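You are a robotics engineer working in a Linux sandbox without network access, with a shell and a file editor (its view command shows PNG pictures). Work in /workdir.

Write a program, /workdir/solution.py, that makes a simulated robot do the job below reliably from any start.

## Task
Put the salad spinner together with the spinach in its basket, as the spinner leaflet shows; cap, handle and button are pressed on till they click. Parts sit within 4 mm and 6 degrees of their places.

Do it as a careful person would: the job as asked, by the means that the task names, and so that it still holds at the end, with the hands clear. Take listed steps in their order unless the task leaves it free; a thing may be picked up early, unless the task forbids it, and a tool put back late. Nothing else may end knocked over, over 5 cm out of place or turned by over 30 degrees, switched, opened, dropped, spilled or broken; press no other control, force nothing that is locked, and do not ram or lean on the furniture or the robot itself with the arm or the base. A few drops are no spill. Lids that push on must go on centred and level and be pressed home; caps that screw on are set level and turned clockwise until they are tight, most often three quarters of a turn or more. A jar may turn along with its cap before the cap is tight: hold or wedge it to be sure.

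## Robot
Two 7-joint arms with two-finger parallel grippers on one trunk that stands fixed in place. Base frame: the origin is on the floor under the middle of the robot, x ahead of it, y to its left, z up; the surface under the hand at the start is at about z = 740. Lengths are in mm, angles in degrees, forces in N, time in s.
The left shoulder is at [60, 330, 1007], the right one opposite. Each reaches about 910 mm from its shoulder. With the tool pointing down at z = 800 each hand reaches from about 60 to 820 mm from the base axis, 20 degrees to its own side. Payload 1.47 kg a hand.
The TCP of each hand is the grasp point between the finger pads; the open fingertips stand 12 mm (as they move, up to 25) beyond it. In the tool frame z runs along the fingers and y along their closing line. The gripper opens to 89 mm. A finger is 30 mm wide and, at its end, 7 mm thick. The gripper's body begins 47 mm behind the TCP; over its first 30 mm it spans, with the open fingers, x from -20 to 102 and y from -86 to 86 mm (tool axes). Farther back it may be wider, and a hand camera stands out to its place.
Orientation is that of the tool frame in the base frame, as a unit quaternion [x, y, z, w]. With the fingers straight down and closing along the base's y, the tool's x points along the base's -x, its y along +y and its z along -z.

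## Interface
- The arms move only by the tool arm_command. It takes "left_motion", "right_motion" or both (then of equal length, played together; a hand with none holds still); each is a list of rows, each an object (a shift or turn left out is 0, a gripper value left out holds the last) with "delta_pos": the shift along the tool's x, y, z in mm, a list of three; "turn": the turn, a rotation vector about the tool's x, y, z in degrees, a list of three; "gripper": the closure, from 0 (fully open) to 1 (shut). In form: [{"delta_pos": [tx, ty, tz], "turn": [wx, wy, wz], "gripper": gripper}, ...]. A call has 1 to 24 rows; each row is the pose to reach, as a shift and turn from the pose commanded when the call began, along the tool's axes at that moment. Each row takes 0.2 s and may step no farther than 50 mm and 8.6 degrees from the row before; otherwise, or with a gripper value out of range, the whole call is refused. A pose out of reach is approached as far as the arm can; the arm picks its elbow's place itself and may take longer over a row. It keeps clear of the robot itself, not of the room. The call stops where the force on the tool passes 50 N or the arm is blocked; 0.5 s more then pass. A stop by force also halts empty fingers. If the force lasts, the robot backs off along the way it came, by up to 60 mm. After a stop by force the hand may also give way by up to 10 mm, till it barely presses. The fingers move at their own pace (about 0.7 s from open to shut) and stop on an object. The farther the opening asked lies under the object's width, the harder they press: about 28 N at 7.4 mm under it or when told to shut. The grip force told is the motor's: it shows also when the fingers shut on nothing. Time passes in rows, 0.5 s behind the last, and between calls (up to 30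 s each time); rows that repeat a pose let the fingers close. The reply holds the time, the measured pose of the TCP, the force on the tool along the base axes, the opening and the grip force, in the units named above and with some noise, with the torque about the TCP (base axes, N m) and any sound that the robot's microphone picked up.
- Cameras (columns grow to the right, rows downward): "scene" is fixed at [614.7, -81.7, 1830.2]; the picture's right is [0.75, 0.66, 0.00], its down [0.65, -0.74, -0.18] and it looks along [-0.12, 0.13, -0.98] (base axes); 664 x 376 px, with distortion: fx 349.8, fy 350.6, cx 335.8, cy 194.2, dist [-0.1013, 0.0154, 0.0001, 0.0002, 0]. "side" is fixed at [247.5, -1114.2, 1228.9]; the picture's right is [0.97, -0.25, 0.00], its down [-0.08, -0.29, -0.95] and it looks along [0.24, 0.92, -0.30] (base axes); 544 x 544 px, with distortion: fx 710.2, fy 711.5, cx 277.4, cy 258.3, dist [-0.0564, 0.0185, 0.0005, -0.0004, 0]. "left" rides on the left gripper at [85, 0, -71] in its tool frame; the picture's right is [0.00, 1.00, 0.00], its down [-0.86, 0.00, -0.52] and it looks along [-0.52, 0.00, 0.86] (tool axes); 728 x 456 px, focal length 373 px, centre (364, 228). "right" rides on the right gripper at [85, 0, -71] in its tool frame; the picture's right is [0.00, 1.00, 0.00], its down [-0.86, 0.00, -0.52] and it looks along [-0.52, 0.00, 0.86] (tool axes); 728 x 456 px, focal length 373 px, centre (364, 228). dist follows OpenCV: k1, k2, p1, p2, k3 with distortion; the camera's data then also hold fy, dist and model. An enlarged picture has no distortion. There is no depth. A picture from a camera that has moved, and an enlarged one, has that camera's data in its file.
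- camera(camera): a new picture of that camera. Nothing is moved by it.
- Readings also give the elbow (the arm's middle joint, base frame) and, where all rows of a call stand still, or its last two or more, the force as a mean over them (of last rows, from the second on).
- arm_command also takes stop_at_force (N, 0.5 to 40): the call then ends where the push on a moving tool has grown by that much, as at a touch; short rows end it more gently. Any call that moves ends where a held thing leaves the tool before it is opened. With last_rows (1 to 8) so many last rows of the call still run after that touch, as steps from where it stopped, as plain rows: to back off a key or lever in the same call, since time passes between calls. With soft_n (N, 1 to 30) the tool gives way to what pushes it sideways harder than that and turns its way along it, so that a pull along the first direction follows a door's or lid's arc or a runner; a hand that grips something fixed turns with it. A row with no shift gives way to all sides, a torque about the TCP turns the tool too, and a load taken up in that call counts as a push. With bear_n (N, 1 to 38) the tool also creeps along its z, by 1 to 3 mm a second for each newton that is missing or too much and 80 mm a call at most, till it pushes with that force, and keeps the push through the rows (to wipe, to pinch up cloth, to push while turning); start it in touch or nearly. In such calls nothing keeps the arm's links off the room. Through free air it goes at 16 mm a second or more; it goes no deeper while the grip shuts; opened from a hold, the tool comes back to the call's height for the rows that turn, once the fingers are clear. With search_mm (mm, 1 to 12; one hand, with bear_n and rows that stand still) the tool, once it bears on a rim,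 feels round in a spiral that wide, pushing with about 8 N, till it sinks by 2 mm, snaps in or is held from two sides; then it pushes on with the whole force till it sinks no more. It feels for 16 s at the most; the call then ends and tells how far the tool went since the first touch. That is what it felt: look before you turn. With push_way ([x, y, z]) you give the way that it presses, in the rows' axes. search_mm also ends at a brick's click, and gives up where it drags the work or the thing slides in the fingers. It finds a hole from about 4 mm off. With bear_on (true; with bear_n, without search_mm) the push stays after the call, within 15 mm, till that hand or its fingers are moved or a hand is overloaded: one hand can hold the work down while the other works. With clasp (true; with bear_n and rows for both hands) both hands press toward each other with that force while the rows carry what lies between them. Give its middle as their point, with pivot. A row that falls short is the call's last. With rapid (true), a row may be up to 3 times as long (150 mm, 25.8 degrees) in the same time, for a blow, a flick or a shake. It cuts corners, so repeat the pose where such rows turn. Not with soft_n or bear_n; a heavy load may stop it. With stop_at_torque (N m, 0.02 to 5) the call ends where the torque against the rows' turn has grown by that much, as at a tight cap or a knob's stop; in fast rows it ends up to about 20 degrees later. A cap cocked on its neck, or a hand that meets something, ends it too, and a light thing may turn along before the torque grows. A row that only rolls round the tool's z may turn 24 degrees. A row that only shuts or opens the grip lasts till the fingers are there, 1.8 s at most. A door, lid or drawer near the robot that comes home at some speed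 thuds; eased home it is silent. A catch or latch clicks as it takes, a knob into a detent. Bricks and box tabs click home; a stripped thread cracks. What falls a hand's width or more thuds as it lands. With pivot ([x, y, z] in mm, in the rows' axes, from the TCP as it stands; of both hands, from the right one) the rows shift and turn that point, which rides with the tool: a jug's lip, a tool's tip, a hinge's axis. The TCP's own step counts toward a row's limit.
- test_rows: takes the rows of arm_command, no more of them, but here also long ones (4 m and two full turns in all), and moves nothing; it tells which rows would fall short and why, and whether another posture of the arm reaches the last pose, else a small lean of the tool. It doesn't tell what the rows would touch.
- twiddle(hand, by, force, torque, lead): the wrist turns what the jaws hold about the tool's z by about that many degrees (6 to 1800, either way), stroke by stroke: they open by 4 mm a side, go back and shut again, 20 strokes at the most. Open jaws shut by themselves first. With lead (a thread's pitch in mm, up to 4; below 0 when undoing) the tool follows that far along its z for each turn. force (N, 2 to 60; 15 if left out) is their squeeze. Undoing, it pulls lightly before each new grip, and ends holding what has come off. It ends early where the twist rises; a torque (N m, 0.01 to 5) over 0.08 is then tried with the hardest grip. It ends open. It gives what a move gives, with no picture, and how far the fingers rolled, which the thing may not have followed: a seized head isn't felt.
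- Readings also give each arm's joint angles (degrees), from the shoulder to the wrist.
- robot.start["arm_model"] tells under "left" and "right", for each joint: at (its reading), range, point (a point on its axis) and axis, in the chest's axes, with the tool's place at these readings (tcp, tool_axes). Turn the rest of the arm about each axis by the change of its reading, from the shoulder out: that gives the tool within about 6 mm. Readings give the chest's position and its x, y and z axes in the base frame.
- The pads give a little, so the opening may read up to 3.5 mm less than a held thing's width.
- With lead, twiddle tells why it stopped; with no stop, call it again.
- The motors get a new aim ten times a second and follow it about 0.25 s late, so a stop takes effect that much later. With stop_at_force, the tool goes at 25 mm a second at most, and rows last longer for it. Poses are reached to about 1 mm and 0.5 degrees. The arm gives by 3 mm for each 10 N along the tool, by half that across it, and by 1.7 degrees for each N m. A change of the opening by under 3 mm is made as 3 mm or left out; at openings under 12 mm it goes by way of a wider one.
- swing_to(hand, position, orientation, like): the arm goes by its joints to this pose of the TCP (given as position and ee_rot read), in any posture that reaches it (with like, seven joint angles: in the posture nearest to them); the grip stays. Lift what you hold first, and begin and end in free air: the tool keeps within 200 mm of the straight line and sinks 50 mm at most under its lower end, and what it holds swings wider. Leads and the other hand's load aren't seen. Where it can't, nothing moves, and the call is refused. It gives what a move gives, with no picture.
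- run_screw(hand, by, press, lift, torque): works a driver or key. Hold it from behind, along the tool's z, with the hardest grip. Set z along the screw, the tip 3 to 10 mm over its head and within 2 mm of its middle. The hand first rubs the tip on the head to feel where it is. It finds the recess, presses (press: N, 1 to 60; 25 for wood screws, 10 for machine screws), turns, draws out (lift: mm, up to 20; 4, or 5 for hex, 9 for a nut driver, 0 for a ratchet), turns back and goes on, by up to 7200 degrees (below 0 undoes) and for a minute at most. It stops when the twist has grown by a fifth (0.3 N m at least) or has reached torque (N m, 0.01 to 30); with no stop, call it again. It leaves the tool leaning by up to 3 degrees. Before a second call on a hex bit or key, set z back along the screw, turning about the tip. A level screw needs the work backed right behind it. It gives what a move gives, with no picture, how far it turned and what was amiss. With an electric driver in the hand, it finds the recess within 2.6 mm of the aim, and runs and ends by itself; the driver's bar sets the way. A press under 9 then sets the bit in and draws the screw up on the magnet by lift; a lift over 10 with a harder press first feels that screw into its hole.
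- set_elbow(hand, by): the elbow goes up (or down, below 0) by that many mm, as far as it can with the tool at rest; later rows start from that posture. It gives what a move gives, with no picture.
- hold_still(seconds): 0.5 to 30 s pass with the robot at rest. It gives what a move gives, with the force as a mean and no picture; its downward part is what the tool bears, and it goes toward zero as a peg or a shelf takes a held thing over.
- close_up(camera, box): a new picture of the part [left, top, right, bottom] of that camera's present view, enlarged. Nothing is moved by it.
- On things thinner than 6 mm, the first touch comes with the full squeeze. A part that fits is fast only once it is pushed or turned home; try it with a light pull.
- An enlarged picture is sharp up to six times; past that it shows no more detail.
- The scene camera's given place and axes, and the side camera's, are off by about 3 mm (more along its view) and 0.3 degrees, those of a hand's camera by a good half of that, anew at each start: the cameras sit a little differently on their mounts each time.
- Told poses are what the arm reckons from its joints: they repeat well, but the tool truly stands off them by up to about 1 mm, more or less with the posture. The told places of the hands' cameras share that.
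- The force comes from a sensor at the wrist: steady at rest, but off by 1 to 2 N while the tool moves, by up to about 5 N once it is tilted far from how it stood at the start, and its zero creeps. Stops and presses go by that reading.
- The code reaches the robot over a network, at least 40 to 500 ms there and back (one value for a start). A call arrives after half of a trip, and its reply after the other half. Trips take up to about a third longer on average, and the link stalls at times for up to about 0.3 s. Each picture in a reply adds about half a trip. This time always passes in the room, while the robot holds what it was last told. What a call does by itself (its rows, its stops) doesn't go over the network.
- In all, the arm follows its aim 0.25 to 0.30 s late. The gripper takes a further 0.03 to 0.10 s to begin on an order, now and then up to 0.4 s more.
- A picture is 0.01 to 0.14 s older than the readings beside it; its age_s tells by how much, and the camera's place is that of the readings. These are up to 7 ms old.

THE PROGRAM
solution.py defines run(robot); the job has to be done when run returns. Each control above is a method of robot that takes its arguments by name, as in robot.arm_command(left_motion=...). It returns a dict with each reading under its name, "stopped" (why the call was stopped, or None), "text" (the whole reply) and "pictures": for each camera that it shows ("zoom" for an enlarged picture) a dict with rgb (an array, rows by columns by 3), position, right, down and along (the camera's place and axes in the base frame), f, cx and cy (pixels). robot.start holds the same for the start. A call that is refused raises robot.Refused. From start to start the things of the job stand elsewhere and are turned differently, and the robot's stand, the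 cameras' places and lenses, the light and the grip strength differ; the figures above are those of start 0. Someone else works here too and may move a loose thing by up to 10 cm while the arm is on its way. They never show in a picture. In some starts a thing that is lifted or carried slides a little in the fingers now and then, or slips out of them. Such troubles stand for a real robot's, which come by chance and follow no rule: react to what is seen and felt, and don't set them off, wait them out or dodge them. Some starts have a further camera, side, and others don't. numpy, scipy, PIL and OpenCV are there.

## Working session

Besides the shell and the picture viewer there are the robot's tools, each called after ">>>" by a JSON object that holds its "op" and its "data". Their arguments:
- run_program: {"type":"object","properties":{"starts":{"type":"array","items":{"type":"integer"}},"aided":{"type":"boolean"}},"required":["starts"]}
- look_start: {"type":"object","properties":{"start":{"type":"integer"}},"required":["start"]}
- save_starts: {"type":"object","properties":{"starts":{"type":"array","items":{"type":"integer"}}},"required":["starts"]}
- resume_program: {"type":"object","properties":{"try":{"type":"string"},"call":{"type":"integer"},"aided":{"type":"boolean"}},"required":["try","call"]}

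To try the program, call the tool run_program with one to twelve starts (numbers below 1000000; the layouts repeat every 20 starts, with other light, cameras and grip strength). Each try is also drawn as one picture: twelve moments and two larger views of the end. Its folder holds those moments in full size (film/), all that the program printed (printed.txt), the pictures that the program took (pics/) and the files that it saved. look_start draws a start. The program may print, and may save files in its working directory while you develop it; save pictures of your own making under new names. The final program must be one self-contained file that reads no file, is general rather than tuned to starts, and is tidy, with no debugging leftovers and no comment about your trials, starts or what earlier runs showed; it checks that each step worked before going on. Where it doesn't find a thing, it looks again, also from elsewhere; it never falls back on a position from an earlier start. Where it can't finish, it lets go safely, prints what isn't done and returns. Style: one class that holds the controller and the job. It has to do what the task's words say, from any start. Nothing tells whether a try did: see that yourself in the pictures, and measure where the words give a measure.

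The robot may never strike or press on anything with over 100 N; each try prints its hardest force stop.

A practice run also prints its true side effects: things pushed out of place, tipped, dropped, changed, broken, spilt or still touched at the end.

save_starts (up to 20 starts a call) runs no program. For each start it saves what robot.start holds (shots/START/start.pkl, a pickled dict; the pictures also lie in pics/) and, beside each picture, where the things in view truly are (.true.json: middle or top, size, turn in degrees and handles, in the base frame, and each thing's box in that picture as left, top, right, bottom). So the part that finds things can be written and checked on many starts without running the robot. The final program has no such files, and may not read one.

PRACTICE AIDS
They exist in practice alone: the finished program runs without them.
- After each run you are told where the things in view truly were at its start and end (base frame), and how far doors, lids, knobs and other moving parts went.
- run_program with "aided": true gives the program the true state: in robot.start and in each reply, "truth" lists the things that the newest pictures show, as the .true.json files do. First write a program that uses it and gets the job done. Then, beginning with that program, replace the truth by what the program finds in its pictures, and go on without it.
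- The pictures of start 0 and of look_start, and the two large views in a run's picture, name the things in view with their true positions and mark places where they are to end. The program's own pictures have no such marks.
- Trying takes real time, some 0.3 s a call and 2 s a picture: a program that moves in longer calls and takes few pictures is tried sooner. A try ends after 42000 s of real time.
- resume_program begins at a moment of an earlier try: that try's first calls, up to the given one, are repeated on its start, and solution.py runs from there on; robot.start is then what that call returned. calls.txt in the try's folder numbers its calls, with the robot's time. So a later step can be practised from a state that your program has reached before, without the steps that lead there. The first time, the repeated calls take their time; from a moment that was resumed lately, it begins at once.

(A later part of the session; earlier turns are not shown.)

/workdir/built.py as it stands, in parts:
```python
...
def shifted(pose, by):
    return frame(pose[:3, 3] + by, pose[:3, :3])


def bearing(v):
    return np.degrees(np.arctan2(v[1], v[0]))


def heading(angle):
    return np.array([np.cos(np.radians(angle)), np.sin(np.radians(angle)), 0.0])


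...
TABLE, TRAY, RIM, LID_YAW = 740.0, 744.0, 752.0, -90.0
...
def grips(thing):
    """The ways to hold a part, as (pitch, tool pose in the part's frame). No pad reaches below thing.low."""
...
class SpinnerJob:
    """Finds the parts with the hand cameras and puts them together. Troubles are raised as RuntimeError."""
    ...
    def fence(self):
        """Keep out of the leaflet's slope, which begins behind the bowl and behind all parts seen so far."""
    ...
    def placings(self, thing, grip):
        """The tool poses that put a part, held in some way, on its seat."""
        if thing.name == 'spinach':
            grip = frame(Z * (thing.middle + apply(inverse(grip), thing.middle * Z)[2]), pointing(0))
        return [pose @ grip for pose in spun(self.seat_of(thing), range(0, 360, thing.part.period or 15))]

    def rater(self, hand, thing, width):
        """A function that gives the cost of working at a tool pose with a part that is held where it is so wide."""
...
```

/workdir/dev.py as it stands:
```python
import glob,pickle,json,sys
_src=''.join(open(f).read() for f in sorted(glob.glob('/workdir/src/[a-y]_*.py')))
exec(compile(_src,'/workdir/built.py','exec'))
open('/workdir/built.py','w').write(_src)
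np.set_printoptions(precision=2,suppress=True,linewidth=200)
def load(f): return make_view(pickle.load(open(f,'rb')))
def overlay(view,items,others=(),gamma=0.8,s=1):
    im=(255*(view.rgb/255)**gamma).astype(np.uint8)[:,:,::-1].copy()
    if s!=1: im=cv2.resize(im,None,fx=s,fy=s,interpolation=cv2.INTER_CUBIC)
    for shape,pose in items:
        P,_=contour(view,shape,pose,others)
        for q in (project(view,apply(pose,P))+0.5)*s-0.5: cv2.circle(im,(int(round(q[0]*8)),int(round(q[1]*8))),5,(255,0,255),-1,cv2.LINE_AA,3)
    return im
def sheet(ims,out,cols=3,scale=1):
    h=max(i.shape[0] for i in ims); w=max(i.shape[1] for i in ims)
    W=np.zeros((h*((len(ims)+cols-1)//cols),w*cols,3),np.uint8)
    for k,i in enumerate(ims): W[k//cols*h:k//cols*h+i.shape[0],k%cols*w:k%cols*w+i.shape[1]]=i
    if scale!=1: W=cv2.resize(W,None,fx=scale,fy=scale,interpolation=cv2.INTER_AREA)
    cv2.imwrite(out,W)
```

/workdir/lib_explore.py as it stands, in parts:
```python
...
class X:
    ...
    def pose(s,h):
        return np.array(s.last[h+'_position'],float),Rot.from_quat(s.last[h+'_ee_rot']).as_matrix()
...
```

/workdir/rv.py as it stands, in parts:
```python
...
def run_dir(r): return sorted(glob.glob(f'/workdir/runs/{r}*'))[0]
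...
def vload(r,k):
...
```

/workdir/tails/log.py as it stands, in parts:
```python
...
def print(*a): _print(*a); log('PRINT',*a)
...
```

View /workdir/runs/034_start7/film.png

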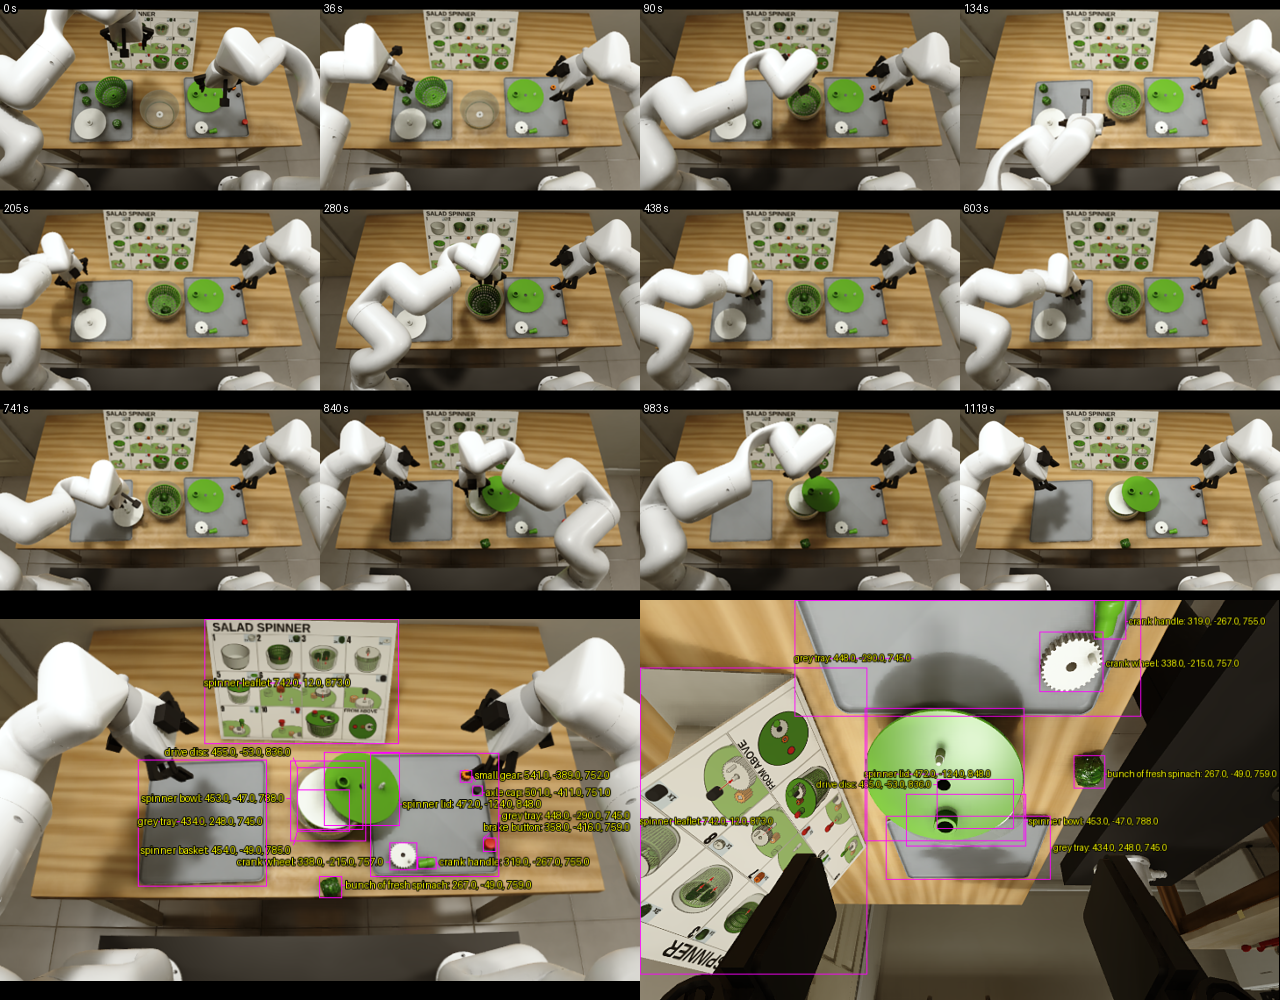

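```bash
cd /workdir; sed -n '121,152p' runs/034_start1/log.txt | sed -E 's/\["(left|right) joints allow[^"]*"(, )?\]?//; s/ J( -?[0-9]+){7}//' | cut -c1-170; echo; sed -n '288,325p' runs/034_start7/log.txt | sed -E 's/\["(left|right) joints allow[^"]*"(, )?\]?//; s/ J( -?[0-9]+){7}//' | cut -c1-170;  sed -n '491,524p' runs/034_start7/log.txt | sed -E 's/\["(left|right) joints allow[^"]*"(, )?\]?//; s/ J( -?[0-9]+){7}//' | cut -c1-170
```

```text
PRINT Trying again: the spinach has slipped out of the fingers.
78 150s l look_at/travel 3 [610.5  76.1 932.7] yaw -177 lean 0 F [ 0.1  0.2 -0.3] o 52.1 0.1 
79 152s l look_at/travel 5 [542.7  27.1 943.1] yaw -180 lean 31 F [ 0.2  0.2 -0.1] o 52.1 0.1 
80 154s l confirm/count_spinach/look_at/travel/set_fingers 1 [543.4  27.  943.4] yaw -180 lean 31 F [ 0.3 -0.3  0.3] o 88.8 0.0 
  BEARINGS #29 [205] [(74, 764.0, 0), (113, 759.0, 90), (227, 771.0, 90)]
NOTDONE False spinach z 852.3 err [ 54.6  73.8 101.3] yaw 0.0 lean 0.6/90 true [556.0, 2.0, 771.0]
82 156s l look_at/travel 4 [ 579.3   58.6 1039. ] yaw -150 lean 31 F [ 0.4 -0.1 -0.2] o 88.8 0.0 
  SPOTS search spinach #30 40 0.24@586,80 0.23@642,40 0.22@630,73 0.17@599,36 0.11@612,100 
  SPOTS search spinach #30 330 0.74@533,134 0.57@858,-171 0.42@572,-47 0.40@875,-105 0.38@844,-70 
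  SPOTS identify spinach #31 10 0.79@534,135 z 744.0 err [0.6 1.4 5. ] yaw 0.0 lean 0.0/90 true [534.0, 134.0, 759.0]
  SPOTS review disc #30 5 1.00@509,352 
85 161s l hover/travel 13 [534.4 134.7 865.2] yaw 120 lean 0 F [ 0.7  0.2 -0.2] o 88.8 0.0 
86 163s l fetch/take/hover/travel/set_fingers 1 [534.7 135.1 864.5] yaw 120 lean 0 F [ 0.2 -0.2 -0.1] o 48.7 0.0 
87 165s l hover/travel/feel 9 [535.2 134.8 823.4] yaw 120 lean 0 F [ 0.7 -0.1  0. ] o 48.7 0.2 
  SPOTS inspect spinach #32 11 0.17@545,126 z 744.0 err [11.6 -7.7  5. ] yaw 0.0 lean 0.0/90 true [534.0, 134.0, 759.0]
  SPOTS identify spinach #33 10 0.20@538,132 z 744.0 err [ 4.3 -1.2  5. ] yaw 0.0 lean 0.0/90 true [534.0, 134.0, 759.0]
PRINT Trying again: the spinach is no longer where it was.
90 168s l look_at/travel 3 [534.6 135.  875.7] yaw 120 lean 0 F [ 0.3 -0.4  0.2] o 48.7 0.0 
91 170s l look_at/travel 5 [561.8  58.7 943.5] yaw 120 lean 31 F [-0.1 -0.1  0. ] o 48.7 0.1 
92 171s l confirm/count_spinach/look_at/travel/set_fingers 1 [561.6  58.8 943.6] yaw 120 lean 31 F [ 0.2 -0.5  0.1] o 88.8 0.0 
  BEARINGS #34 [215] [(74, 764.0, 0), (113, 759.0, 90), (227, 771.0, 90)]
NOTDONE False spinach z 744.0 err [0.6 1.4 5. ] yaw 0.0 lean 0.0/90 true [534.0, 134.0, 759.0]
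94 174s l look_at/travel 5 [ 516.   166.8 1039.2] yaw 120 lean 31 F [ 0.2 -0.4  0.2] o 88.8 0.1 
  SPOTS search spinach #35 40 0.77@533,134 0.09@534,164 0.06@505,143 0.05@540,104 0.05@574,100 
  SPOTS identify spinach #36 10 0.80@533,134 z 744.0 err [-0.4  0.5  5. ] yaw 0.0 lean 0.0/90 true [534.0, 134.0, 759.0]
  SPOTS review disc #35 5 0.67@513,349 
97 177s l hover/travel 6 [534.8 134.5 864.3] yaw 120 lean 0 F [ 0.1 -0.8  0.6] o 88.8 0.0 
98 179s l fetch/take/hover/travel/set_fingers 1 [534.5 134.  864.6] yaw 120 lean 0 F [ 0.  -0.3  0. ] o 48.7 0.0 
99 181s l hover/travel/feel 9 [533.4 134.7 822.8] yaw 120 lean 0 F [ 0.5 -0.3 -0.2] o 48.7 0.1 
  SPOTS inspect spinach #37 11 0.20@534,131 z 744.0 err [ 0.4 -2.8  5. ] yaw 0.0 lean 0.0/90 true [534.0, 134.0, 759.0]
  SPOTS identify spinach #38 10 0.21@534,131 z 744.0 err [ 0.4 -2.8  5. ] yaw 0.0 lean 0.0/90 true [534.0, 134.0, 759.0]
PRINT Trying again: the spinach is no longer where it was.

DONE True spinach z 751.0 err [-0.3 -9.2  1. ] yaw 0.0 lean 0.0/90 true [485.0, -46.0, 770.0]
202 328s l look_at/travel 11 [ 451.8  291.2 1039.4] yaw -120 lean 31 F [ 0.4  0.2 -0.3] o 88.8 0.0 
  SPOTS search spinach #70 40 0.98@471,321 0.14@503,315 0.14@441,330 0.14@452,295 0.13@484,292 
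  SPOTS identify spinach #71 10 1.00@470,321 z 744.0 err [-1.1 -2.  -0. ] yaw 0.0 lean 0.0/0 true [472.0, 324.0, 764.0]
  SPOTS review disc #70 5 1.00@364,294 
205 338s l hover/travel 24 [469.5 317.8 865.9] yaw 67 lean 4 F [0.1 0.3 0. ] o 88.8 0.1 
206 339s l hover/travel 3 [470.4 322.1 865.7] yaw 45 lean 0 F [ 0.4  0.2 -0.5] o 88.8 0.0 
207 340s l fetch/take/hover/travel/set_fingers 1 [470.5 322.3 865.6] yaw 45 lean 0 F [ 0.2  0.2 -0.3] o 48.8 0.1 
208 342s l hover/travel/feel 9 [471.  321.2 822.3] yaw 45 lean 0 F [ 0.6  0.3 -0.2] o 48.8 0.1 
  SPOTS inspect spinach #72 11 0.73@473,323 z 744.0 err [ 1.6 -0.1  0. ] yaw 0.0 lean 0.0/0 true [472.0, 324.0, 764.0]
210 344s l fetch/take 2 [471.3 322.4 818.3] yaw 45 lean 0 F [ 0.3  0.1 -0.3] o 48.8 0.2 
211 347s l fetch/take/feel 15 [470.6 322.1 782.9] yaw 45 lean 1 F [ 0.4 -0.1 -0.6] o 48.8 0.1 
212 349s l <lambda>/fetch/take/grasp 3 [470.6 322.1 782.9] yaw 45 lean 1 F [ 0.6 -0.1 -0.4] o 42.8 0.0 
213 350s l <lambda>/fetch/take/grasp 3 [470.6 322.1 782.9] yaw 45 lean 1 F [ 0.6  0.  -0.4] o 40.0 0.0 
214 352s l <lambda>/fetch/take/grasp 3 [470.5 322.1 783.2] yaw 45 lean 1 F [ 0.3 -0.1 -0.6] o 37.6 1.3 ['stopped in row 3 (left hand): the held thing left the tool; the c
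215 353s l take/rise 3 [470.5 322.2 803.1] yaw 45 lean 1 F [ 0.1  0.  -0.6] o 37.6 1.3 
PRINT Trying again: the spinach must first be set down in a better pose.
216 355s l travel/unwind 4 [470.2 322.5 872.3] yaw 45 lean 0 F [ 0.4  0.1 -0.4] o 37.6 1.3 
217 359s l travel/unwind 17 [ 400.6  260.  1060. ] yaw 169 lean 0 F [ 0.3  0.3 -0.3] o 37.6 1.9 
218 SWING left [13.0, -25.6, -1.1, 126.3, -0.4, 79.4, 0.5] None
219 365s l set_down/travel 19 [ 501.8  196.8 1059.8] yaw 30 lean 1 F [ 0.2 -0.1 -0.4] o 37.6 2.3 
220 371s l set_down/travel/feel 24 [501.  197.6 942. ] yaw 30 lean 0 F [ 0.2 -0.1 -0.3] o 37.6 1.6 
221 376s l set_down/travel/feel 24 [501.5 197.4 822.4] yaw 30 lean 1 F [ 0.2 -0.1 -0.6] o 37.6 1.6 
222 378s l set_down/travel/feel 4 [501.4 197.5 803.2] yaw 30 lean 1 F [ 0.2 -0.2 -0.6] o 37.6 1.3 
223 380s l set_down/feel 13 [500.8 197.6 782.6] yaw 30 lean 1 F [ 0.  -0.2 -0.5] o 37.2 1.2 ['TOUCH']
224 382s l <lambda>/set_down/let_go/set_fingers 1 [501.1 197.2 782.9] yaw 30 lean 0 F [ 0.1 -0.1 -0.1] o 46.4 0.0 
225 383s l let_go/rise 4 [500.9 197.7 813.1] yaw 30 lean 0 F [ 0.   0.  -0.4] o 46.4 0.1 
226 384s l look_at/travel 4 [500.9 197.2 876.5] yaw 30 lean 0 F [ 0.3  0.1 -0.3] o 46.4 0.0 
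227 386s l look_at/travel 7 [ 519.5  227.7 1039.6] yaw 60 lean 31 F [ 0.1  0.1 -0.6] o 46.4 0.0 
228 388s l find/find/look_at/travel/set_fingers 1 [ 519.7  228.  1039.1] yaw 60 lean 31 F [ 0.1 -0.1 -0.3] o 88.8 0.0 
  SPOTS search spinach #73 40 0.99@501,197 0.15@502,226 0.14@472,205 0.14@530,180 0.13@485,169 
  SPOTS identify spinach #74 10 0.98@501,197 z 744.0 err [-1.2 -0.7  0. ] yaw 0.0 lean 0.0/0 true [503.0, 198.0, 764.0]
  SPOTS review disc #73 5 1.00@364,294 
231 394s l hover/travel 7 [501.8 196.8 865.3] yaw 30 lean 0 F [-0.1  0.2 -0.4] o 88.8 0.1 
232 395s l fetch/take/hover/travel/set_fingers 1 [501.7 196.6 865.3] yaw 30 lean 0 F [ 0.1  0.  -0.2] o 48.8 0.1 
233 398s l hover/travel/feel 9 [502.  197.6 822.5] yaw 30 lean 0 F [ 0.3  0.1 -0.7] o 48.8 0.1 
  SPOTS inspect spinach #75 11 0.77@504,198 z 744.0 err [1.9 0.2 0. ] yaw 0.0 lean 0.0/0 true [503.0, 198.0, 764.0]
235 399s l fetch/take 2 [502.1 196.9 818.3] yaw 30 lean 0 F [ 0.1  0.1 -0.5] o 48.8 0.0 
PRINT Trying again: the spinach has slipped out of the fingers.
386 644s l look_at/travel 4 [502.4 197.9 877.1] yaw 30 lean 0 F [ 0.  -0.1 -0.3] o 37.2 1.0 
387 646s l look_at/travel 8 [ 520.   228.8 1039.8] yaw 60 lean 31 F [ 0.2  0.  -0.6] o 37.2 0.5 
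388 648s l find/find/look_at/travel/set_fingers 1 [ 520.1  229.1 1039.6] yaw 60 lean 31 F [ 0.4  0.  -0.5] o 88.8 0.1 ['heard: thud']
  SPOTS search spinach #97 40 0.00@463,158 0.00@493,158 0.00@523,158 0.00@478,184 0.00@508,184 
  SPOTS search spinach #97 330 0.94@406,47 0.42@807,166 0.41@694,-79 0.36@670,-44 0.33@815,137 
  SPOTS identify spinach #98 10 0.19@397,48 z 744.0 err [-13.9 -23.4   4. ] yaw 0.0 lean 0.0/72 true [411.0, 72.0, 760.0]
  SPOTS identify spinach #99 10 0.44@695,-80 z 744.0 err [210.8 -34.5  -6. ] yaw 0.0 lean 0.0/90 true [485.0, -46.0, 770.0]
  SPOTS identify spinach #100 10 0.47@666,-41 z 744.0 err [182.    4.2  -6. ] yaw 0.0 lean 0.0/90 true [485.0, -46.0, 770.0]
  SPOTS identify spinach #101 10 0.42@688,-33 z 744.0 err [203.5  12.4  -6. ] yaw 0.0 lean 0.0/90 true [485.0, -46.0, 770.0]
394 650s l look_at/travel 3 [ 440.6  254.5 1038.7] yaw 60 lean 31 F [0.1 0.2 0.1] o 88.8 0.1 
  SPOTS search spinach #102 40 0.00@383,184 0.00@414,184 0.00@444,184 0.00@399,210 0.00@429,210 
  SPOTS search spinach #102 330 0.86@411,72 0.39@516,-69 0.33@463,-40 0.30@675,167 0.21@495,-33 
  SPOTS identify spinach #103 10 0.85@411,72 z 744.0 err [0.8 0.1 4. ] yaw 0.0 lean 0.0/72 true [411.0, 72.0, 760.0]
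397 656s l hover/travel 8 [412.9  72.9 864.8] yaw 105 lean 0 F [0.4 0.2 0.1] o 88.8 0.0 
398 658s l fetch/take/hover/travel/set_fingers 1 [412.6  72.7 864.9] yaw 105 lean 0 F [ 0.4  0.4 -0.2] o 48.8 0.1 
399 660s l hover/travel/feel 9 [412.   72.5 822.9] yaw 105 lean 0 F [0.3 0.2 0. ] o 48.8 0.1 
  SPOTS inspect spinach #104 11 0.38@414,69 z 744.0 err [ 3.8 -2.1  4. ] yaw 0.0 lean 0.0/72 true [411.0, 72.0, 760.0]
  SPOTS identify spinach #105 10 0.38@414,69 z 744.0 err [ 3.9 -2.2  4. ] yaw 0.0 lean 0.0/72 true [411.0, 72.0, 760.0]
PRINT Trying again: the spinach is no longer where it was.
402 662s l look_at/travel 3 [411.7  72.1 875.6] yaw 105 lean 0 F [ 0.1  0.3 -0.3] o 48.8 0.1 
403 664s l look_at/travel 5 [452.8 -10.3 944.1] yaw 90 lean 31 F [ 0.1  0.  -0.1] o 48.8 0.0 
404 665s l confirm/count_spinach/look_at/travel/set_fingers 1 [453.  -10.2 944.2] yaw 90 lean 31 F [-0.1  0.2 -0.1] o 88.8 0.0 
  BEARINGS #106 [190, 340] [(1, 770.0, 90), (109, 760.0, 72), (192, 772.0, 72)]
NOTDONE False spinach z 744.0 err [0.8 0.1 4. ] yaw 0.0 lean 0.0/72 true [411.0, 72.0, 760.0]
406 667s l look_at/travel 5 [ 411.7  107.9 1038.7] yaw 90 lean 31 F [ 0.1 -0.2 -0.3] o 88.8 0.0 
  SPOTS search spinach #107 40 0.86@413,73 0.12@385,58 0.05@448,37 0.04@399,100 0.02@414,37 
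  SPOTS identify spinach #108 10 0.88@413,73 z 744.0 err [2.8 1.9 4. ] yaw 0.0 lean 0.0/72 true [411.0, 72.0, 760.0]
409 669s l hover/travel 6 [413.3  73.2 864.6] yaw 105 lean 0 F [ 0.4  0.2 -0.3] o 88.8 0.0 
410 670s l fetch/take/hover/travel/set_fingers 1 [413.2  74.5 865.1] yaw 105 lean 0 F [ 0.4  0.1 -0.3] o 48.8 0.0 
411 673s l hover/travel/feel 9 [414.   73.4 823. ] yaw 105 lean 0 F [ 0.1  0.  -0.1] o 48.8 0.1 
  SPOTS inspect spinach #109 11 0.29@414,70 z 744.0 err [ 3.8 -1.3  4. ] yaw 0.0 lean 0.0/72 true [411.0, 72.0, 760.0]
  SPOTS identify spinach #110 10 0.30@415,71 z 744.0 err [ 4.8 -0.7  4. ] yaw 0.0 lean 0.0/72 true [411.0, 72.0, 760.0]
PRINT GAVE UP spinach the spinach is no longer where it was
```

```bash
cd /workdir; cat src/f_arm.py; cat src/d_vision.py; cat plans.py; cat t33.py | head -40
```

```text
# ------------------------------------------------------------ arms and hands

SIDE = {'left': 1, 'right': -1}
OTHER = {'left': 'right', 'right': 'left'}
WIDEST, WRIST = 88.8, 247.0
PLAIN_POSTURE = [20, -25, 0, 130, 0, 70, 0]
OUT_OF_REACH = 'out of reach'


def pointing(yaw, pitch=0.0):
    """Tool axes: fingers down and camera opposite the yaw, then pitched towards the camera's side."""
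    return turn(yaw * Z) @ np.diag([-1.0, 1.0, -1.0]) @ turn(pitch * Y)


def looking(target, distance, yaw, slant):
    """The tool pose whose camera has the target in its middle, slanted so far from the vertical."""
    axes = pointing(yaw, LENS_SLANT - slant)
    return frame(target - axes @ apply(LENS, distance * Z), axes)


def hand_boxes(opening):
    """The half of a hand on the tool's +y side as boxes (low corner, high corner)."""
    knuckle = 53 + 0.42 * opening
    return np.vstack([finger_boxes(opening), [
        [[-14, 0, -43], [14, knuckle - 11, -34]], [[-14, 0, -75], [14, knuckle, -43]],
        [[-23, 0, -150], [23, 53, -46]], [[-45, 0, -290], [45, 45, -130]],
        [[72, 0, -104], [112, 24, -63]], [[0, 0, -150], [80, 12, -90]], [[-56, 0, -122], [0, 24, -80]]]])


def hand_points(opening):
    """Points all over a hand's surface, in the tool frame."""
    points = []
    for low, high in hand_boxes(opening):
        counts = np.ceil((high - low) / (3 if high[2] > -20 else 7)).astype(int)
        index = np.indices(counts + 1).reshape(3, -1).T
        points.append((low + index / counts * (high - low))[((index == 0) | (index == counts)).any(1)])
    return np.vstack([half * [1, side, 1] for half in points for side in (1, -1)])


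def posture(shoulder, place, along):
    """With the TCP at a place and the fingers along a direction: how far the arm is stretched, where the
    tool's x points when the last joint is in the middle of its range, and how far the wrist is bent."""
    line = place - WRIST * along - shoulder
    across = line - (line @ along) * along
    line = line - 76 * unit(across)
    stretch = np.linalg.norm(line)
    bend = np.degrees(np.arccos(np.clip((stretch ** 2 + 351 ** 2 - 298 ** 2) / (702 * stretch), -1, 1))) + 13
    forearm = turn(bend * unit(np.cross(Z, line))) @ unit(line)
    return stretch, unit(forearm - (forearm @ along) * along), np.degrees(np.arccos(forearm @ along))


def wrist_roll(shoulder, pose):
    middle = posture(shoulder, pose[:3, 3], pose[:3, 2])[1]
    return np.degrees(np.arctan2(-middle @ pose[:3, 1], middle @ pose[:3, 0]))


def rolled(shoulder, place, along, roll):
    middle = posture(shoulder, place, along)[1]
    return frame(place, np.stack([middle, np.cross(along, middle), along], 1) @ turn(roll * Z))


def strain(shoulder, pose):
    """How awkward a pose is for an arm: 0 if it is easy, 100 or more if it is not to be had."""
    stretch, _, bend = posture(shoulder, pose[:3, 3], pose[:3, 2])
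    return (np.interp(stretch, [150, 190, 590, 634, 640], [100, 0, 0, 5, 100])
            + np.interp(abs(wrist_roll(shoulder, pose)), [135, 162, 170], [0, 3, 100])
            + np.interp(bend, [6, 12, 22], [100, 10, 0]))


def gap(a, b):
    """Distance and angle between two poses."""
    return np.linalg.norm((b - a)[:3, 3]), np.linalg.norm(turn_of(inverse(a) @ b))


def between(a, b, share):
    return frame(a[:3, 3] + share * (b - a)[:3, 3], a[:3, :3] @ turn(share * turn_of(inverse(a) @ b)))


def ramped(poses, slope=2.0):
    """A level path, raised so that it never sinks and climbs no steeper than a slope."""
    places = np.array([pose[:3, 3] for pose in poses])
    distances = np.linalg.norm(places[:, None, :2] - places[:, :2], axis=2)
    heights = np.maximum.accumulate((places[:, 2] - slope * distances).max(1))
    return [shifted(pose, (height - pose[2, 3]) * Z) for pose, height in zip(poses, heights)]


def in_steps(poses, shift, angle=7.5):
    """The path through some poses, cut into equal steps no longer than shift and angle."""
    length = np.cumsum([0] + [1e-6 + max(np.divide(gap(a, b), (shift, angle))) for a, b in zip(poses, poses[1:])])
    count = int(np.ceil(length[-1]))
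    marks = np.interp(np.arange(1, count + 1) / count * length[-1], length, np.arange(len(poses)) * (1 - 1e-9))
    return [between(poses[int(m)], poses[int(m) + 1], m % 1) for m in marks]


# -------------------------------------------------------------------- vision

LENS = frame([85, 0, -71], turn(-31.1 * Y) @ turn(90 * Z))
LENS_SLANT, FOCAL, PICTURE = 31.1, 373.4, np.array([728, 456])


def make_view(picture, tool, opening, mount=LENS, balance=np.ones(3)):
    """A hand camera's picture with the hand's state; balance corrects its colours."""
    camera = tool @ mount
    return Record(rgb=np.float32(picture['rgb'][..., :3] * balance), axes=camera[:3, :3].T, origin=camera[:3, 3],
                  tool=tool, opening=opening, focal=picture['f'],
                  centre=np.array([picture['cx'], picture['cy']]) - 0.5, cache={})


def project(view, points):
    local = (points - view.origin) @ view.axes.T
    return local[..., :2] / np.maximum(local[..., 2:], 1.0) * view.focal + view.centre


def in_picture(view, pixels, border=1):
    rows, columns = view.rgb.shape[:2]
    return ((pixels >= border) & (pixels <= [columns - 1 - border, rows - 1 - border])).all(-1)


def pixels_per_mm(view, point):
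    return view.focal / max((point - view.origin) @ view.axes[2], 1.0)


def sample(image, pixels):
    """Bilinear samples of an image at pixels of any shape."""
    flat = pixels.reshape(-1, 2).astype(np.float32)
    padded = np.resize(flat, (-(-len(flat) // 1024), 1024, 2)) if len(flat) else np.zeros((1, 1024, 2), np.float32)
    values = cv2.remap(image, padded, None, cv2.INTER_LINEAR, borderMode=cv2.BORDER_REPLICATE)
    return values.reshape(-1, *image.shape[2:])[:len(flat)].reshape(*pixels.shape[:-1], *image.shape[2:])


def smooth(view, blur):
    """The picture, blurred, on a scale that gives edges in the shade their due."""
    return cv2.GaussianBlur(16 * np.sqrt(view.rgb + 8), (0, 0), blur)


def tensor(view, blur):
    """Products of the colour gradients: xx, xy, yy."""
    blur = 1.25 ** round(np.log(max(blur, 1.0)) / np.log(1.25))
    if blur not in view.cache:
        gy, gx = np.gradient(smooth(view, blur) * blur, axis=(0, 1))
        view.cache[blur] = np.dstack([(gx * gx).sum(2), (gx * gy).sum(2), (gy * gy).sum(2)]).astype(np.float32)
    return view.cache[blur]


def edge_normals(view, points, along):
    way = unit(project(view, points + 0.1 * along) - project(view, points))
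    return np.stack([-way[..., 1], way[..., 0]], -1)


def edge_score(view, points, along, blur, faint=2.0):
    """How well the picture's edges run along the given ones (about -1 to 1), averaged over the last axis."""
    pixels, n = project(view, points), edge_normals(view, points, along)
    t = sample(tensor(view, blur), pixels)
    total = t[..., 0] + t[..., 2]
    across = t[..., 0] * n[..., 0] ** 2 + 2 * t[..., 1] * n[..., 0] * n[..., 1] + t[..., 2] * n[..., 1] ** 2
    strength = np.sqrt(total) / (np.sqrt(total) + faint)
    score = strength * (2 * (across / (total + 1e-6)) ** 2 - 0.75) / 1.25
    return np.where(in_picture(view, pixels), score, 0).mean(-1)


def nearest_edges(view, image, pixels, normals, reach):
    """Offset along each normal to the clearest edge within reach, and that edge's strength."""
    offsets = np.arange(-np.ceil(reach) - 2, np.ceil(reach) + 3)
    line = pixels[:, None] + normals[:, None] * offsets[:, None]
    side = 1.5 * normals[:, None, ::-1] * [1, -1]
    colours = (sample(image, line - side) + sample(image, line) + sample(image, line + side)) / 3
    slope = np.linalg.norm(colours[:, 2:] - colours[:, :-2], axis=2) / 2
    before, middle, after = slope[:, :-2], slope[:, 1:-1], slope[:, 2:]
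    crest = (middle >= before) & (middle > after) & in_picture(view, line[:, 2:-2])
    merit = crest * np.sqrt(middle) * np.exp(-0.7 * (offsets[2:-2] / reach) ** 2)
    row, best = np.arange(len(pixels)), merit.argmax(1)
    a, b, c = before[row, best], middle[row, best], after[row, best]
    fraction = np.clip(0.5 * (a - c) / np.minimum(a - 2 * b + c, -1e-6), -0.5, 0.5)
    return offsets[2:-2][best] + fraction, b * crest[row, best]


def nudged(pose, change, axes):
    """A pose shifted along and turned about the given axes, at its own origin."""
    return frame(pose[:3, 3] + axes @ change[:3], turn(axes @ change[3:]) @ pose[:3, :3])


def fit(view, shape, guess, spread, others=(), axes=np.eye(3), reach=2.0):
    """Fit a shape to the edges in a view.

    spread: how far the guess may be off (three shifts, three turns, in the given axes);
    reach: how far from the guess, in mm, edges are sought."""
    spread, image, change = np.maximum(np.array(spread, float), 1e-3), smooth(view, 1.0), np.zeros(6)
    for narrowing in (1, 0.7, 0.45, 0.3, 0.2, 0.12):
        pose = nudged(guess, change, axes)
        points, along = contour(view, shape, pose, others)
        if len(points) < 12:
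            break
        world = apply(pose, points)
        pixels, normals = project(view, world), edge_normals(view, world, along @ pose[:3, :3].T)
        span = max(2.5, reach * narrowing * pixels_per_mm(view, world.mean(0)))
        gaps, strength = nearest_edges(view, image, pixels, normals, span)
        probes = [apply(nudged(guess, change + 0.01 * step, axes), points) for step in np.eye(6)]
        slopes = np.stack([((project(view, p) - pixels) * normals).sum(1) / 0.01 for p in probes], 1)
        trust = np.clip((strength - 0.5) / 2.0, 0, 1) * 150 / max(len(points), 150) / span ** 2
        step = np.zeros(6)
        for cut in (1.5, 1.0, 0.7, 0.7):
            weight = trust * np.clip(1 - ((gaps - slopes @ step) / (cut * span)) ** 2, 0, 1) ** 2
            normal = slopes.T @ (slopes * weight[:, None]) + np.diag(spread ** -2)
            step = np.linalg.solve(normal, slopes.T @ (weight * gaps) - change / spread ** 2)
        change += step
    return nudged(guess, change, axes)


def agreement(view, shape, pose, others=(), shifts=np.zeros((1, 3)), blur=0.2):
    """The edge score of a shape at a pose, for each of some shifts; blur in mm. Short outlines count less."""
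    points, along = contour(view, shape, pose, others, most=160)
    if len(points) < 12:
        return np.zeros(len(shifts))
    world = apply(pose, points)
    blur *= pixels_per_mm(view, world.mean(0))
    return edge_score(view, world + shifts[:, None], along @ pose[:3, :3].T, blur) * min(1, len(points) / 45)
# offline: plan every part on every layout from the truth
import sys,glob,pickle,json,time
from dev import *
class R: pass
def job_for(d):
    r=R(); r.start=pickle.load(open(d+'/start.pkl','rb')); j=SpinnerJob(r); T={}
    for f in glob.glob(d+'/pics/*.true.json')+glob.glob(d+'/*.true.json'):
        q=json.load(open(f)); q=q if isinstance(q,list) else q.get('things',q)
        for t in q: T[t['name'],tuple(t['centre'])]=t
    T=list(T.values())
    b=[t for t in T if t['name'].endswith('bowl')][0]; j.bowl.pose=upright([*b['centre'][:2],TABLE],-90)
    for s in j.steps:
        c=[t for t in T if t['name'].endswith(s.name)]
        if not c: continue
        t=c[0]; T.remove(t); p=np.array([*t['centre'][:2],TRAY])
        s.pose=resting(s.part,p,turn(t['yaw']*7*Z)@turn(84*Y)) if s.name=='handle' else upright(p,t['yaw'])
        s.home=p
    j.fence()
    return j
if __name__=='__main__':
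  for d in sorted(glob.glob('shots/*'))[int(sys.argv[1]):int(sys.argv[2])]:
    j=job_for(d); out=[]; k=0; t0=time.time()
    for s in j.steps:
        if s.name=='spinach': s.seat=31.5*heading(120*k)+8*Z; k+=1
        if s.pose is not None:
            hand='left' if s.name in('basket','spinach','disc') else 'right'
            try:
                h=j.plan(hand,s); g=h.grip; rate=j.rater(hand,s,s.width)
                out.append('%s%s %.0f/%.0f+%.0f'%(s.name[:3],'' if h.tries else ' RIGHTING',180-lean(s.pose@g),rate(s.pose@g),min(rate(p) for p in j.placings(s,g))))
            except RuntimeError: out.append(s.name+' FAIL')
        s.pose=j.seat_of(s); s.seated=True
    print(d[6:],j.bowl.pose[:2,3],*out,'%.0fs'%(time.time()-t0),flush=True)
from plans import *
rng=np.random.default_rng(3)
for d in rng.permutation(sorted(glob.glob('shots/*')))[:3]:
    j=job_for(d); k=0
    for s in j.steps:
        if s.name=='wheel':
          for r in (110,130,180,60):
            a=rng.choice([-90,90,180])+rng.uniform(-20,20); t0=time.time()
            p=np.array([*(j.bowl.pose[:3,3]+r*heading(a))[:2],839 if r<89 else TABLE]); out=[]
            s.pose=resting(s.part,p,turn(rng.uniform(0,360)*Z)@turn(195*Y)); s.taken=True
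            for n in range(4):
                aside=middle_of(s)[1]-j.bowl.pose[1,3]; hand=j.last_hand if abs(aside)<90 else 'left' if aside>0 else 'right'
                try: h=j.plan(hand,s)
                except RuntimeError: out.append(hand[0]+':none'); continue
                if h.tries: out.append('OK'); break
                out.append('%s:w%.0f %.0f>%.0f lean%.0f'%(hand[0],h.width,180-lean(s.pose@h.grip),180-lean(h.rest@h.grip),lean(h.rest)))
                s.pose=resting(s.part,np.array([*h.rest[:2,3],TRAY]),turn((0 if lean(h.rest)<78 else 195)*Y))
            print(d,r,round(a),*out,'%.0fs'%(time.time()-t0))
          break
        s.pose=j.seat_of(s); s.seated=True
```

```bash
cd /workdir; python3 rv.py 3 0.55 034_start1:31 32 29 034_start7:103 104 106; grep -n "BEARINGS" runs/034_start7/log.txt | head -5
```

```text
194:  BEARINGS #52 [185] [(77, 764.0, 0), (87, 764.0, 0), (190, 771.0, 72)]
218:  BEARINGS #56 [180] [(10, 759.0, 90), (87, 764.0, 0), (192, 772.0, 72)]
258:  BEARINGS #64 [180] [(48, 759.0, 90), (87, 764.0, 0), (192, 772.0, 72)]
287:  BEARINGS #69 [180, 345] [(1, 770.0, 90), (87, 764.0, 0), (192, 772.0, 72)]
514:  BEARINGS #106 [190, 340] [(1, 770.0, 90), (109, 760.0, 72), (192, 772.0, 72)]
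```

View /workdir/v.png

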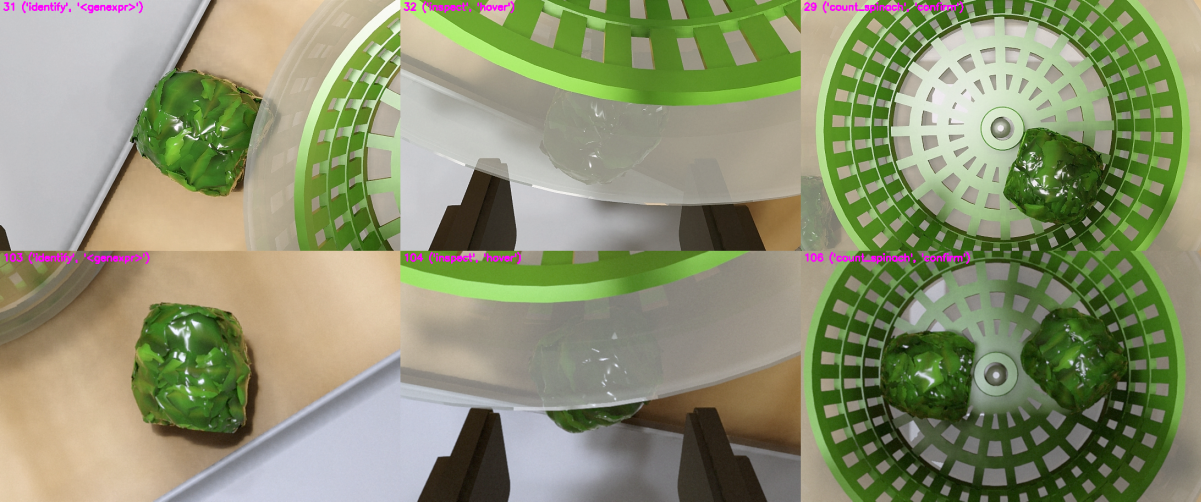

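```bash
cd /workdir; cat dev.py | head -30; cat > ja.py <<'EOF'
from rv import *
class R: pass
def job_at(run,k):
    v=vload(run,k); st=int(run_dir(run).split('start')[-1])
    r=R(); r.start=pickle.load(open(sorted(glob.glob('/workdir/shots/*'))[0]+'/start.pkl','rb')); j=SpinnerJob(r)
    for t,(n,p,s) in zip(j.things,v.poses): t.pose,t.seated=p,s; t.home=None if p is None else np.array([*p[:2,3],TRAY])
    j.fence(); return j,v
EOF
cat > t40.py <<'EOF'
from ja import *
j,v=job_at('034_start7',72)
t=j.steps[3]; t.seat=31.5*heading(83-bearing(j.named['basket'].pose[:3,0]))+8*Z
print([(x.name,x.pose[:3,3].round()) for x in j.steps[:4]])
rate=j.rater('left',t,40)
for up in (0,8,16,24,32):
  for pitch,g in list(grips(t))[::24][:1]:
    print(up,[int(rate(shifted(p,up*Z))) for p in j.placings(t,g)])
EOF
python3 t40.py
```

```text
import glob,pickle,json,sys
_src=''.join(open(f).read() for f in sorted(glob.glob('/workdir/src/[a-y]_*.py')))
exec(compile(_src,'/workdir/built.py','exec'))
open('/workdir/built.py','w').write(_src)
np.set_printoptions(precision=2,suppress=True,linewidth=200)
def load(f): return make_view(pickle.load(open(f,'rb')))
def overlay(view,items,others=(),gamma=0.8,s=1):
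    im=(255*(view.rgb/255)**gamma).astype(np.uint8)[:,:,::-1].copy()
    if s!=1: im=cv2.resize(im,None,fx=s,fy=s,interpolation=cv2.INTER_CUBIC)
    for shape,pose in items:
        P,_=contour(view,shape,pose,others)
        for q in (project(view,apply(pose,P))+0.5)*s-0.5: cv2.circle(im,(int(round(q[0]*8)),int(round(q[1]*8))),5,(255,0,255),-1,cv2.LINE_AA,3)
    return im
def sheet(ims,out,cols=3,scale=1):
    h=max(i.shape[0] for i in ims); w=max(i.shape[1] for i in ims)
    W=np.zeros((h*((len(ims)+cols-1)//cols),w*cols,3),np.uint8)
    for k,i in enumerate(ims): W[k//cols*h:k//cols*h+i.shape[0],k%cols*w:k%cols*w+i.shape[1]]=i
    if scale!=1: W=cv2.resize(W,None,fx=scale,fy=scale,interpolation=cv2.INTER_AREA)
    cv2.imwrite(out,W)
[('basket', array([453., -47., 748.])), ('spinach', array([420., -47., 751.])), ('spinach', array([485., -55., 751.])), ('spinach', array([471., 322., 744.]))]
0 [112, 113, 114, 100, 199, 114, 112, 112, 112, 112, 112, 112, 112, 112, 112, 112, 112, 112, 112, 112, 112, 112, 112, 112]
8 [112, 113, 114, 100, 199, 114, 112, 112, 112, 112, 112, 112, 112, 112, 112, 112, 112, 112, 112, 112, 112, 112, 112, 112]
16 [112, 113, 114, 100, 199, 114, 112, 112, 112, 112, 112, 112, 112, 112, 112, 112, 112, 112, 112, 112, 112, 112, 112, 112]
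24 [1, 5, 114, 100, 199, 114, 112, 112, 112, 112, 4, 4, 1, 4, 112, 112, 112, 112, 112, 112, 112, 112, 4, 4]
32 [1, 5, 6, 100, 199, 114, 112, 112, 12, 4, 4, 1, 1, 4, 4, 12, 112, 112, 112, 112, 12, 4, 4, 1]
```

```bash
cd /workdir; cat > vl.py <<'EOF'
# list views of a run in which a part is truly tilted / displaced
from rv import *
r,name=sys.argv[1:3]; last=None
for f in sorted(glob.glob(run_dir(r)+'/v*.pkl')):
    d=pickle.load(open(f,'rb')); T=[t for t in d['truth'] if t['name'].endswith(name)]
    if T and T[0]['tilt']>3:
        key=(T[0]['centre'],T[0]['tilt'])
        if key!=last: print(); print(key,end=': '); last=key
        print(f[-7:-4].lstrip('0')+('z' if d['f']>400 else '')+d['why'][0][:3],end=' ')
print()
EOF
for s in 1 7; do for n in lid disc basket; do python3 vl.py 034_start$s $n | cut -c1-420; done; done; sed -n '549,581p' runs/034_start1/log.txt | sed -E 's/\["(left|right) joints allow[^"]*"(, )?\]?//; s/ J( -?[0-9]+){7}//' | cut -c1-170 | tail -22
```

```text
([625.0, -107.0, 806.0], 38): 124zins 125sea 126zide 127sea 128zide 129zins 130fin 131zide 132zide 133fin 134zide 135fin 136zide 137fin 138zide 139fin 140fin 141fin 142fin 143fin 144zins 145sea 146zide 147sea 148zide 149zins 150fin 151zide 152ins 153zins 154fin 155zide 156zide 157fin 158zide 159fin 160zide 161fin 162zide 163fin 164fin 165fin 166fin 167fin 168zins 169zins 170zins 171zins 172zins 173zins 174zins 175zin

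([544.0, 180.0, 781.0], 15): 95zins 96sea 97zide 98zide 99sea 100zide 101zins 102fin 103zide 104ins 
([548.0, 194.0, 770.0], 4): 105zins 106sea 107zide 108sea 109zide 110zide 111zins 112fin 113zide 114zide 115ins 
([579.0, 26.0, 879.0], 4): 116mea 


([472.0, -124.0, 848.0], 17): 144zins 145sea 146zide 147sea 148zide 149zins 150zbow 151fin 152fin 153fin 154zide 155fin 156zide 157fin 158fin 159fin 160fin 161fin 162zins 163sea 164zide 165sea 166zide 167zins 168zbow 169fin 170fin 171zide 172fin 173zide 174fin 175zide 176zins 177sea 178zide 179sea 180zide 181zins 182zbow 183wat 184zbow 185zins 186sea 187zide 188sea 189zide 190zins 191zbow 192wat 193zbow 194zins 195se

([417.0, 124.0, 781.0], 15): 115zins 116sea 117zide 118zide 119sea 120zide 121zide 122zins 123fin 124zide 125ins 
([449.0, 114.0, 772.0], 6): 126zins 127sea 128zide 129zide 130sea 131zide 132zide 133zins 134fin 135zide 136ins 

  SPOTS search_spinner lid #147 80 0.33@603,-54 0.08@575,106 
  SPOTS identify lid #148 10 0.32@603,-53 
  MEASURE pose_near identify lid #148 score 0.12 z 829.1 err [-23.7  51.4  39.6] yaw 120.6 lean 0.0/38 true [625.0, -107.0, 806.0]
  MEASURE pose_near identify lid #148 score 0.14 z 839.2 err [-27.9  51.1  49.6] yaw 124.3 lean 7.5/38 true [625.0, -107.0, 806.0]
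  MEASURE pose_near identify lid #148 score 0.08 z 860.0 err [-25.   50.   37.5] yaw 90.7 lean 175.3/38 true [625.0, -107.0, 806.0]
402 700s r look_at/travel 5 [ 580.3   26.  1037.1] yaw -90 lean 21 F [-0.2  0.   0.9] o 88.8 0.1 
  MEASURE inspect gauge_base disc #149 score 0.74 z 814.4 err [-0.2 -0.2  0.9] yaw 1.4 lean 0.1/0 true [579.0, 27.0, 835.0]
404 703s r look_at/travel 5 [ 590.7  -99.5 1038.9] yaw -120 lean 31 F [-0.6  0.1  1.1] o 88.8 0.0 
  SPOTS search lid #150 40 0.44@635,-102 
  SPOTS identify lid #151 10 0.46@634,-101 
  MEASURE pose_near identify lid #151 score 0.07 z 744.0 err [ 13.6   7.1 -45.5] yaw 161.1 lean 0.0/38 true [625.0, -107.0, 806.0]
  MEASURE pose_near identify lid #151 score 0.78 z 793.7 err [ 0.3 -0.7  0.7] yaw -0.5 lean 38.5/38 true [625.0, -107.0, 806.0]
  MEASURE pose_near identify lid #151 score 0.06 z 774.9 err [  5.3  12.6 -47.5] yaw 148.3 lean 175.7/38 true [625.0, -107.0, 806.0]
  SPOTS review wheel #150 5 1.00@498,-133 
  SPOTS review cap #150 5 0.84@523,-267 
407 710s r hover/travel 9 [634.3 -79.3 915.4] yaw -180 lean 37 F [-0.5  0.2  1.3] o 88.8 0.1 
408 712s r fetch/take/hover/travel/set_fingers 1 [634.1 -79.3 915.7] yaw -179 lean 37 F [-0.5  0.2  1.3] o 38.0 0.1 
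409 714s r hover/travel/feel 5 [633.5 -80.2 890.9] yaw -179 lean 37 F [-0.3 -0.1  1.5] o 38.0 0.0 
  MEASURE inspect hover lid #152 score 0.81 z 793.1 err [ 0.2  0.  -0. ] yaw -0.1 lean 38.5/38 true [625.0, -107.0, 806.0]
411 716s r fetch/take 2 [633.6 -80.5 887.1] yaw -179 lean 37 F [-0.3 -0.1  1.5] o 38.0 0.1 
412 719s r fetch/take/feel 14 [634.6 -80.6 870.7] yaw -179 lean 37 F [-0.2  0.   2.1] o 38.0 0.1 ['TOUCH']
PRINT Trying again: the fingers cannot get down to the lid.
```

```bash
cd /workdir; cat src/b_shapes.py | sed -n 1,113p | head -120; cat ed.py
```

```text
# -------------------------------------------------------------- shape models

GRAIN = 0.25


def ring(sides, start=0.0):
    return np.array([heading(start + 360 * i / sides)[:2] for i in range(sides)])


def cogs(teeth, root, tip_width, root_width):
    """Outline of a gear of tip radius 1 that has a tooth on its x axis."""
    tooth = np.array([[root, -root_width], [1, -tip_width], [1, tip_width], [root, root_width]])
    return np.vstack([tooth @ turn(360 * i / teeth * Z)[:2, :2].T for i in range(teeth)])


SQUARE = ring(4, 45) * np.sqrt(2)


def loft(profile, outline=ring(48), at=(0, 0), spacing=0.6, solid=True):
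    """A body swept from an outline, scaled by a profile of (radius, height) that runs up its outside.

    It holds points along all edges of its mesh with the normals of the two faces that meet there,
    and a raster of its section for tests of what it hides."""
    profile, centre = np.array(profile, float), np.array([*at, 0.0])
    grid = np.dstack([profile[:, :1] * outline[:, 0], profile[:, :1] * outline[:, 1],
                      np.repeat(profile[:, 1:], len(outline), 1)])
    beside = np.roll(grid, -1, 1)
    normals = unit(np.cross(beside[1:] - grid[:-1], grid[1:] - beside[:-1]))
    edges = [(grid[1:-1], beside[1:-1], normals[:-1], normals[1:]),
             (grid[:-1], grid[1:], np.roll(normals, 1, 1), normals)]
    start, end, one, other = (np.vstack([e[k].reshape(-1, 3) for e in edges]) for k in range(4))
    count = np.ceil(np.linalg.norm(end - start, axis=1) / spacing).astype(int)
    edge = np.repeat(np.arange(len(count)), count)
    share = np.concatenate([(np.arange(n) + 0.5) / max(n, 1) for n in count])[:, None]
    floor = profile[:, 1].min()
    corners = np.round((profile - [0, floor]) / GRAIN).astype(np.int32)
    section = cv2.fillPoly(np.zeros(corners.max(0)[::-1] + 2, np.uint8), [corners], int(solid))
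    dense = np.vstack([np.linspace(a, b, 12) for a, b in zip(outline, np.roll(outline, -1, 0))])
    return Record(points=start[edge] + share * (end - start)[edge] + centre, along=unit(end - start)[edge],
                  one=one[edge], other=other[edge], centre=centre, floor=floor,
                  section=cv2.erode(section, np.ones((3, 3), np.uint8)) > 0,
                  angles=np.arctan2(dense[:, 1], dense[:, 0]), radii=np.linalg.norm(dense, axis=1))


def inside(body, points):
    local = points - body.centre
    row = np.round((local[..., 2] - body.floor) / GRAIN).astype(int)
    reach = np.hypot(local[..., 0], local[..., 1])
    near = (row >= 0) & (row < body.section.shape[0]) & (reach < body.section.shape[1] * GRAIN * body.radii.max())
    scale = np.interp(np.arctan2(local[near][:, 1], local[near][:, 0]), body.angles, body.radii, period=2 * np.pi)
    column = np.minimum(np.round(reach[near] / scale / GRAIN).astype(int), body.section.shape[1] - 1)
    near[near] = body.section[row[near], column]
    return near


def fingertip(opening):
    """How far the fingertips stand beyond the TCP."""
    return np.sqrt(55.0 ** 2 - (opening / 2 - 9) ** 2) - 30.0


def finger_boxes(opening):
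    """The finger on the tool's +y side as boxes (low corner, high corner)."""
    half, tip = opening / 2, fingertip(opening)
    return np.array([[[-15.5, half, tip - 40], [15.5, half + 6.5, tip]],
                     [[-9, half + 6, tip - 55], [9, half + 14, tip - 8]],
                     [[-14, half + 1, tip - 75], [14, half + 17, tip - 40]]])


def hidden(view, points, bodies):
    """Which points the given (shape, pose) pairs or the fingers hide from a view."""
    steps = np.concatenate([np.arange(0.8, 20, 0.8), np.arange(20, 130, 1.8)])
    rays = points[:, None] + unit(view.origin - points)[:, None] * steps[:, None]
    covered = np.zeros(len(points), bool)
    for shape, pose in bodies:
        local = apply(inverse(pose), rays)
        for body in shape:
            covered |= inside(body, local).any(1)
    return covered | behind_fingers(view, points)


def behind_fingers(view, points, margin=1.2):
    covered = np.zeros(points.shape[:-1], bool)
    if view.tool is None:
        return covered
    eye = apply(inverse(view.tool), view.origin)
    way = apply(inverse(view.tool), points) - eye + 1e-6
    for box in finger_boxes(view.opening):
        for side in (1, -1):
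            low, high = np.sort(box * [1, side, 1], 0)
            a, b = (low - margin - eye) / way, (high + margin - eye) / way
            enter, leave = np.minimum(a, b).max(-1), np.maximum(a, b).min(-1)
            covered |= (enter < leave) & (enter < 1) & (leave > 0)
    return covered


def contour(view, shape, pose, others=(), most=500):
    """The points of a shape's outlines and creases that a view shows, and their directions."""
    eye = apply(inverse(pose), view.origin)
    points, along = [], []
    for body in shape:
        sight = unit(eye - body.points)
        a, b = (sight * body.one).sum(1), (sight * body.other).sum(1)
        sharp = (body.one * body.other).sum(1) < 0.78
        keep = ((a * b < 0) | (sharp & (a > 0) & (b > 0))) & (np.abs((sight * body.along).sum(1)) < 0.97)
        points.append(body.points[keep])
        along.append(body.along[keep])
    points, along = np.vstack(points), np.vstack(along)
    shown = np.flatnonzero(in_picture(view, project(view, apply(pose, points)), 6))
    shown = shown[np.linspace(0, len(shown) - 1, min(len(shown), most)).astype(int)]
    shown = shown[~hidden(view, apply(pose, points[shown]), [(shape, pose), *others])]
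    return points[shown], along[shown]
def sub(p,*pairs):
    p='/workdir/'+p; s=open(p).read()
    for a,b in zip(pairs[::2],pairs[1::2]):
        assert s.count(a)==1,(p,a,s.count(a)); s=s.replace(a,b)
    open(p,'w').write(s)
```

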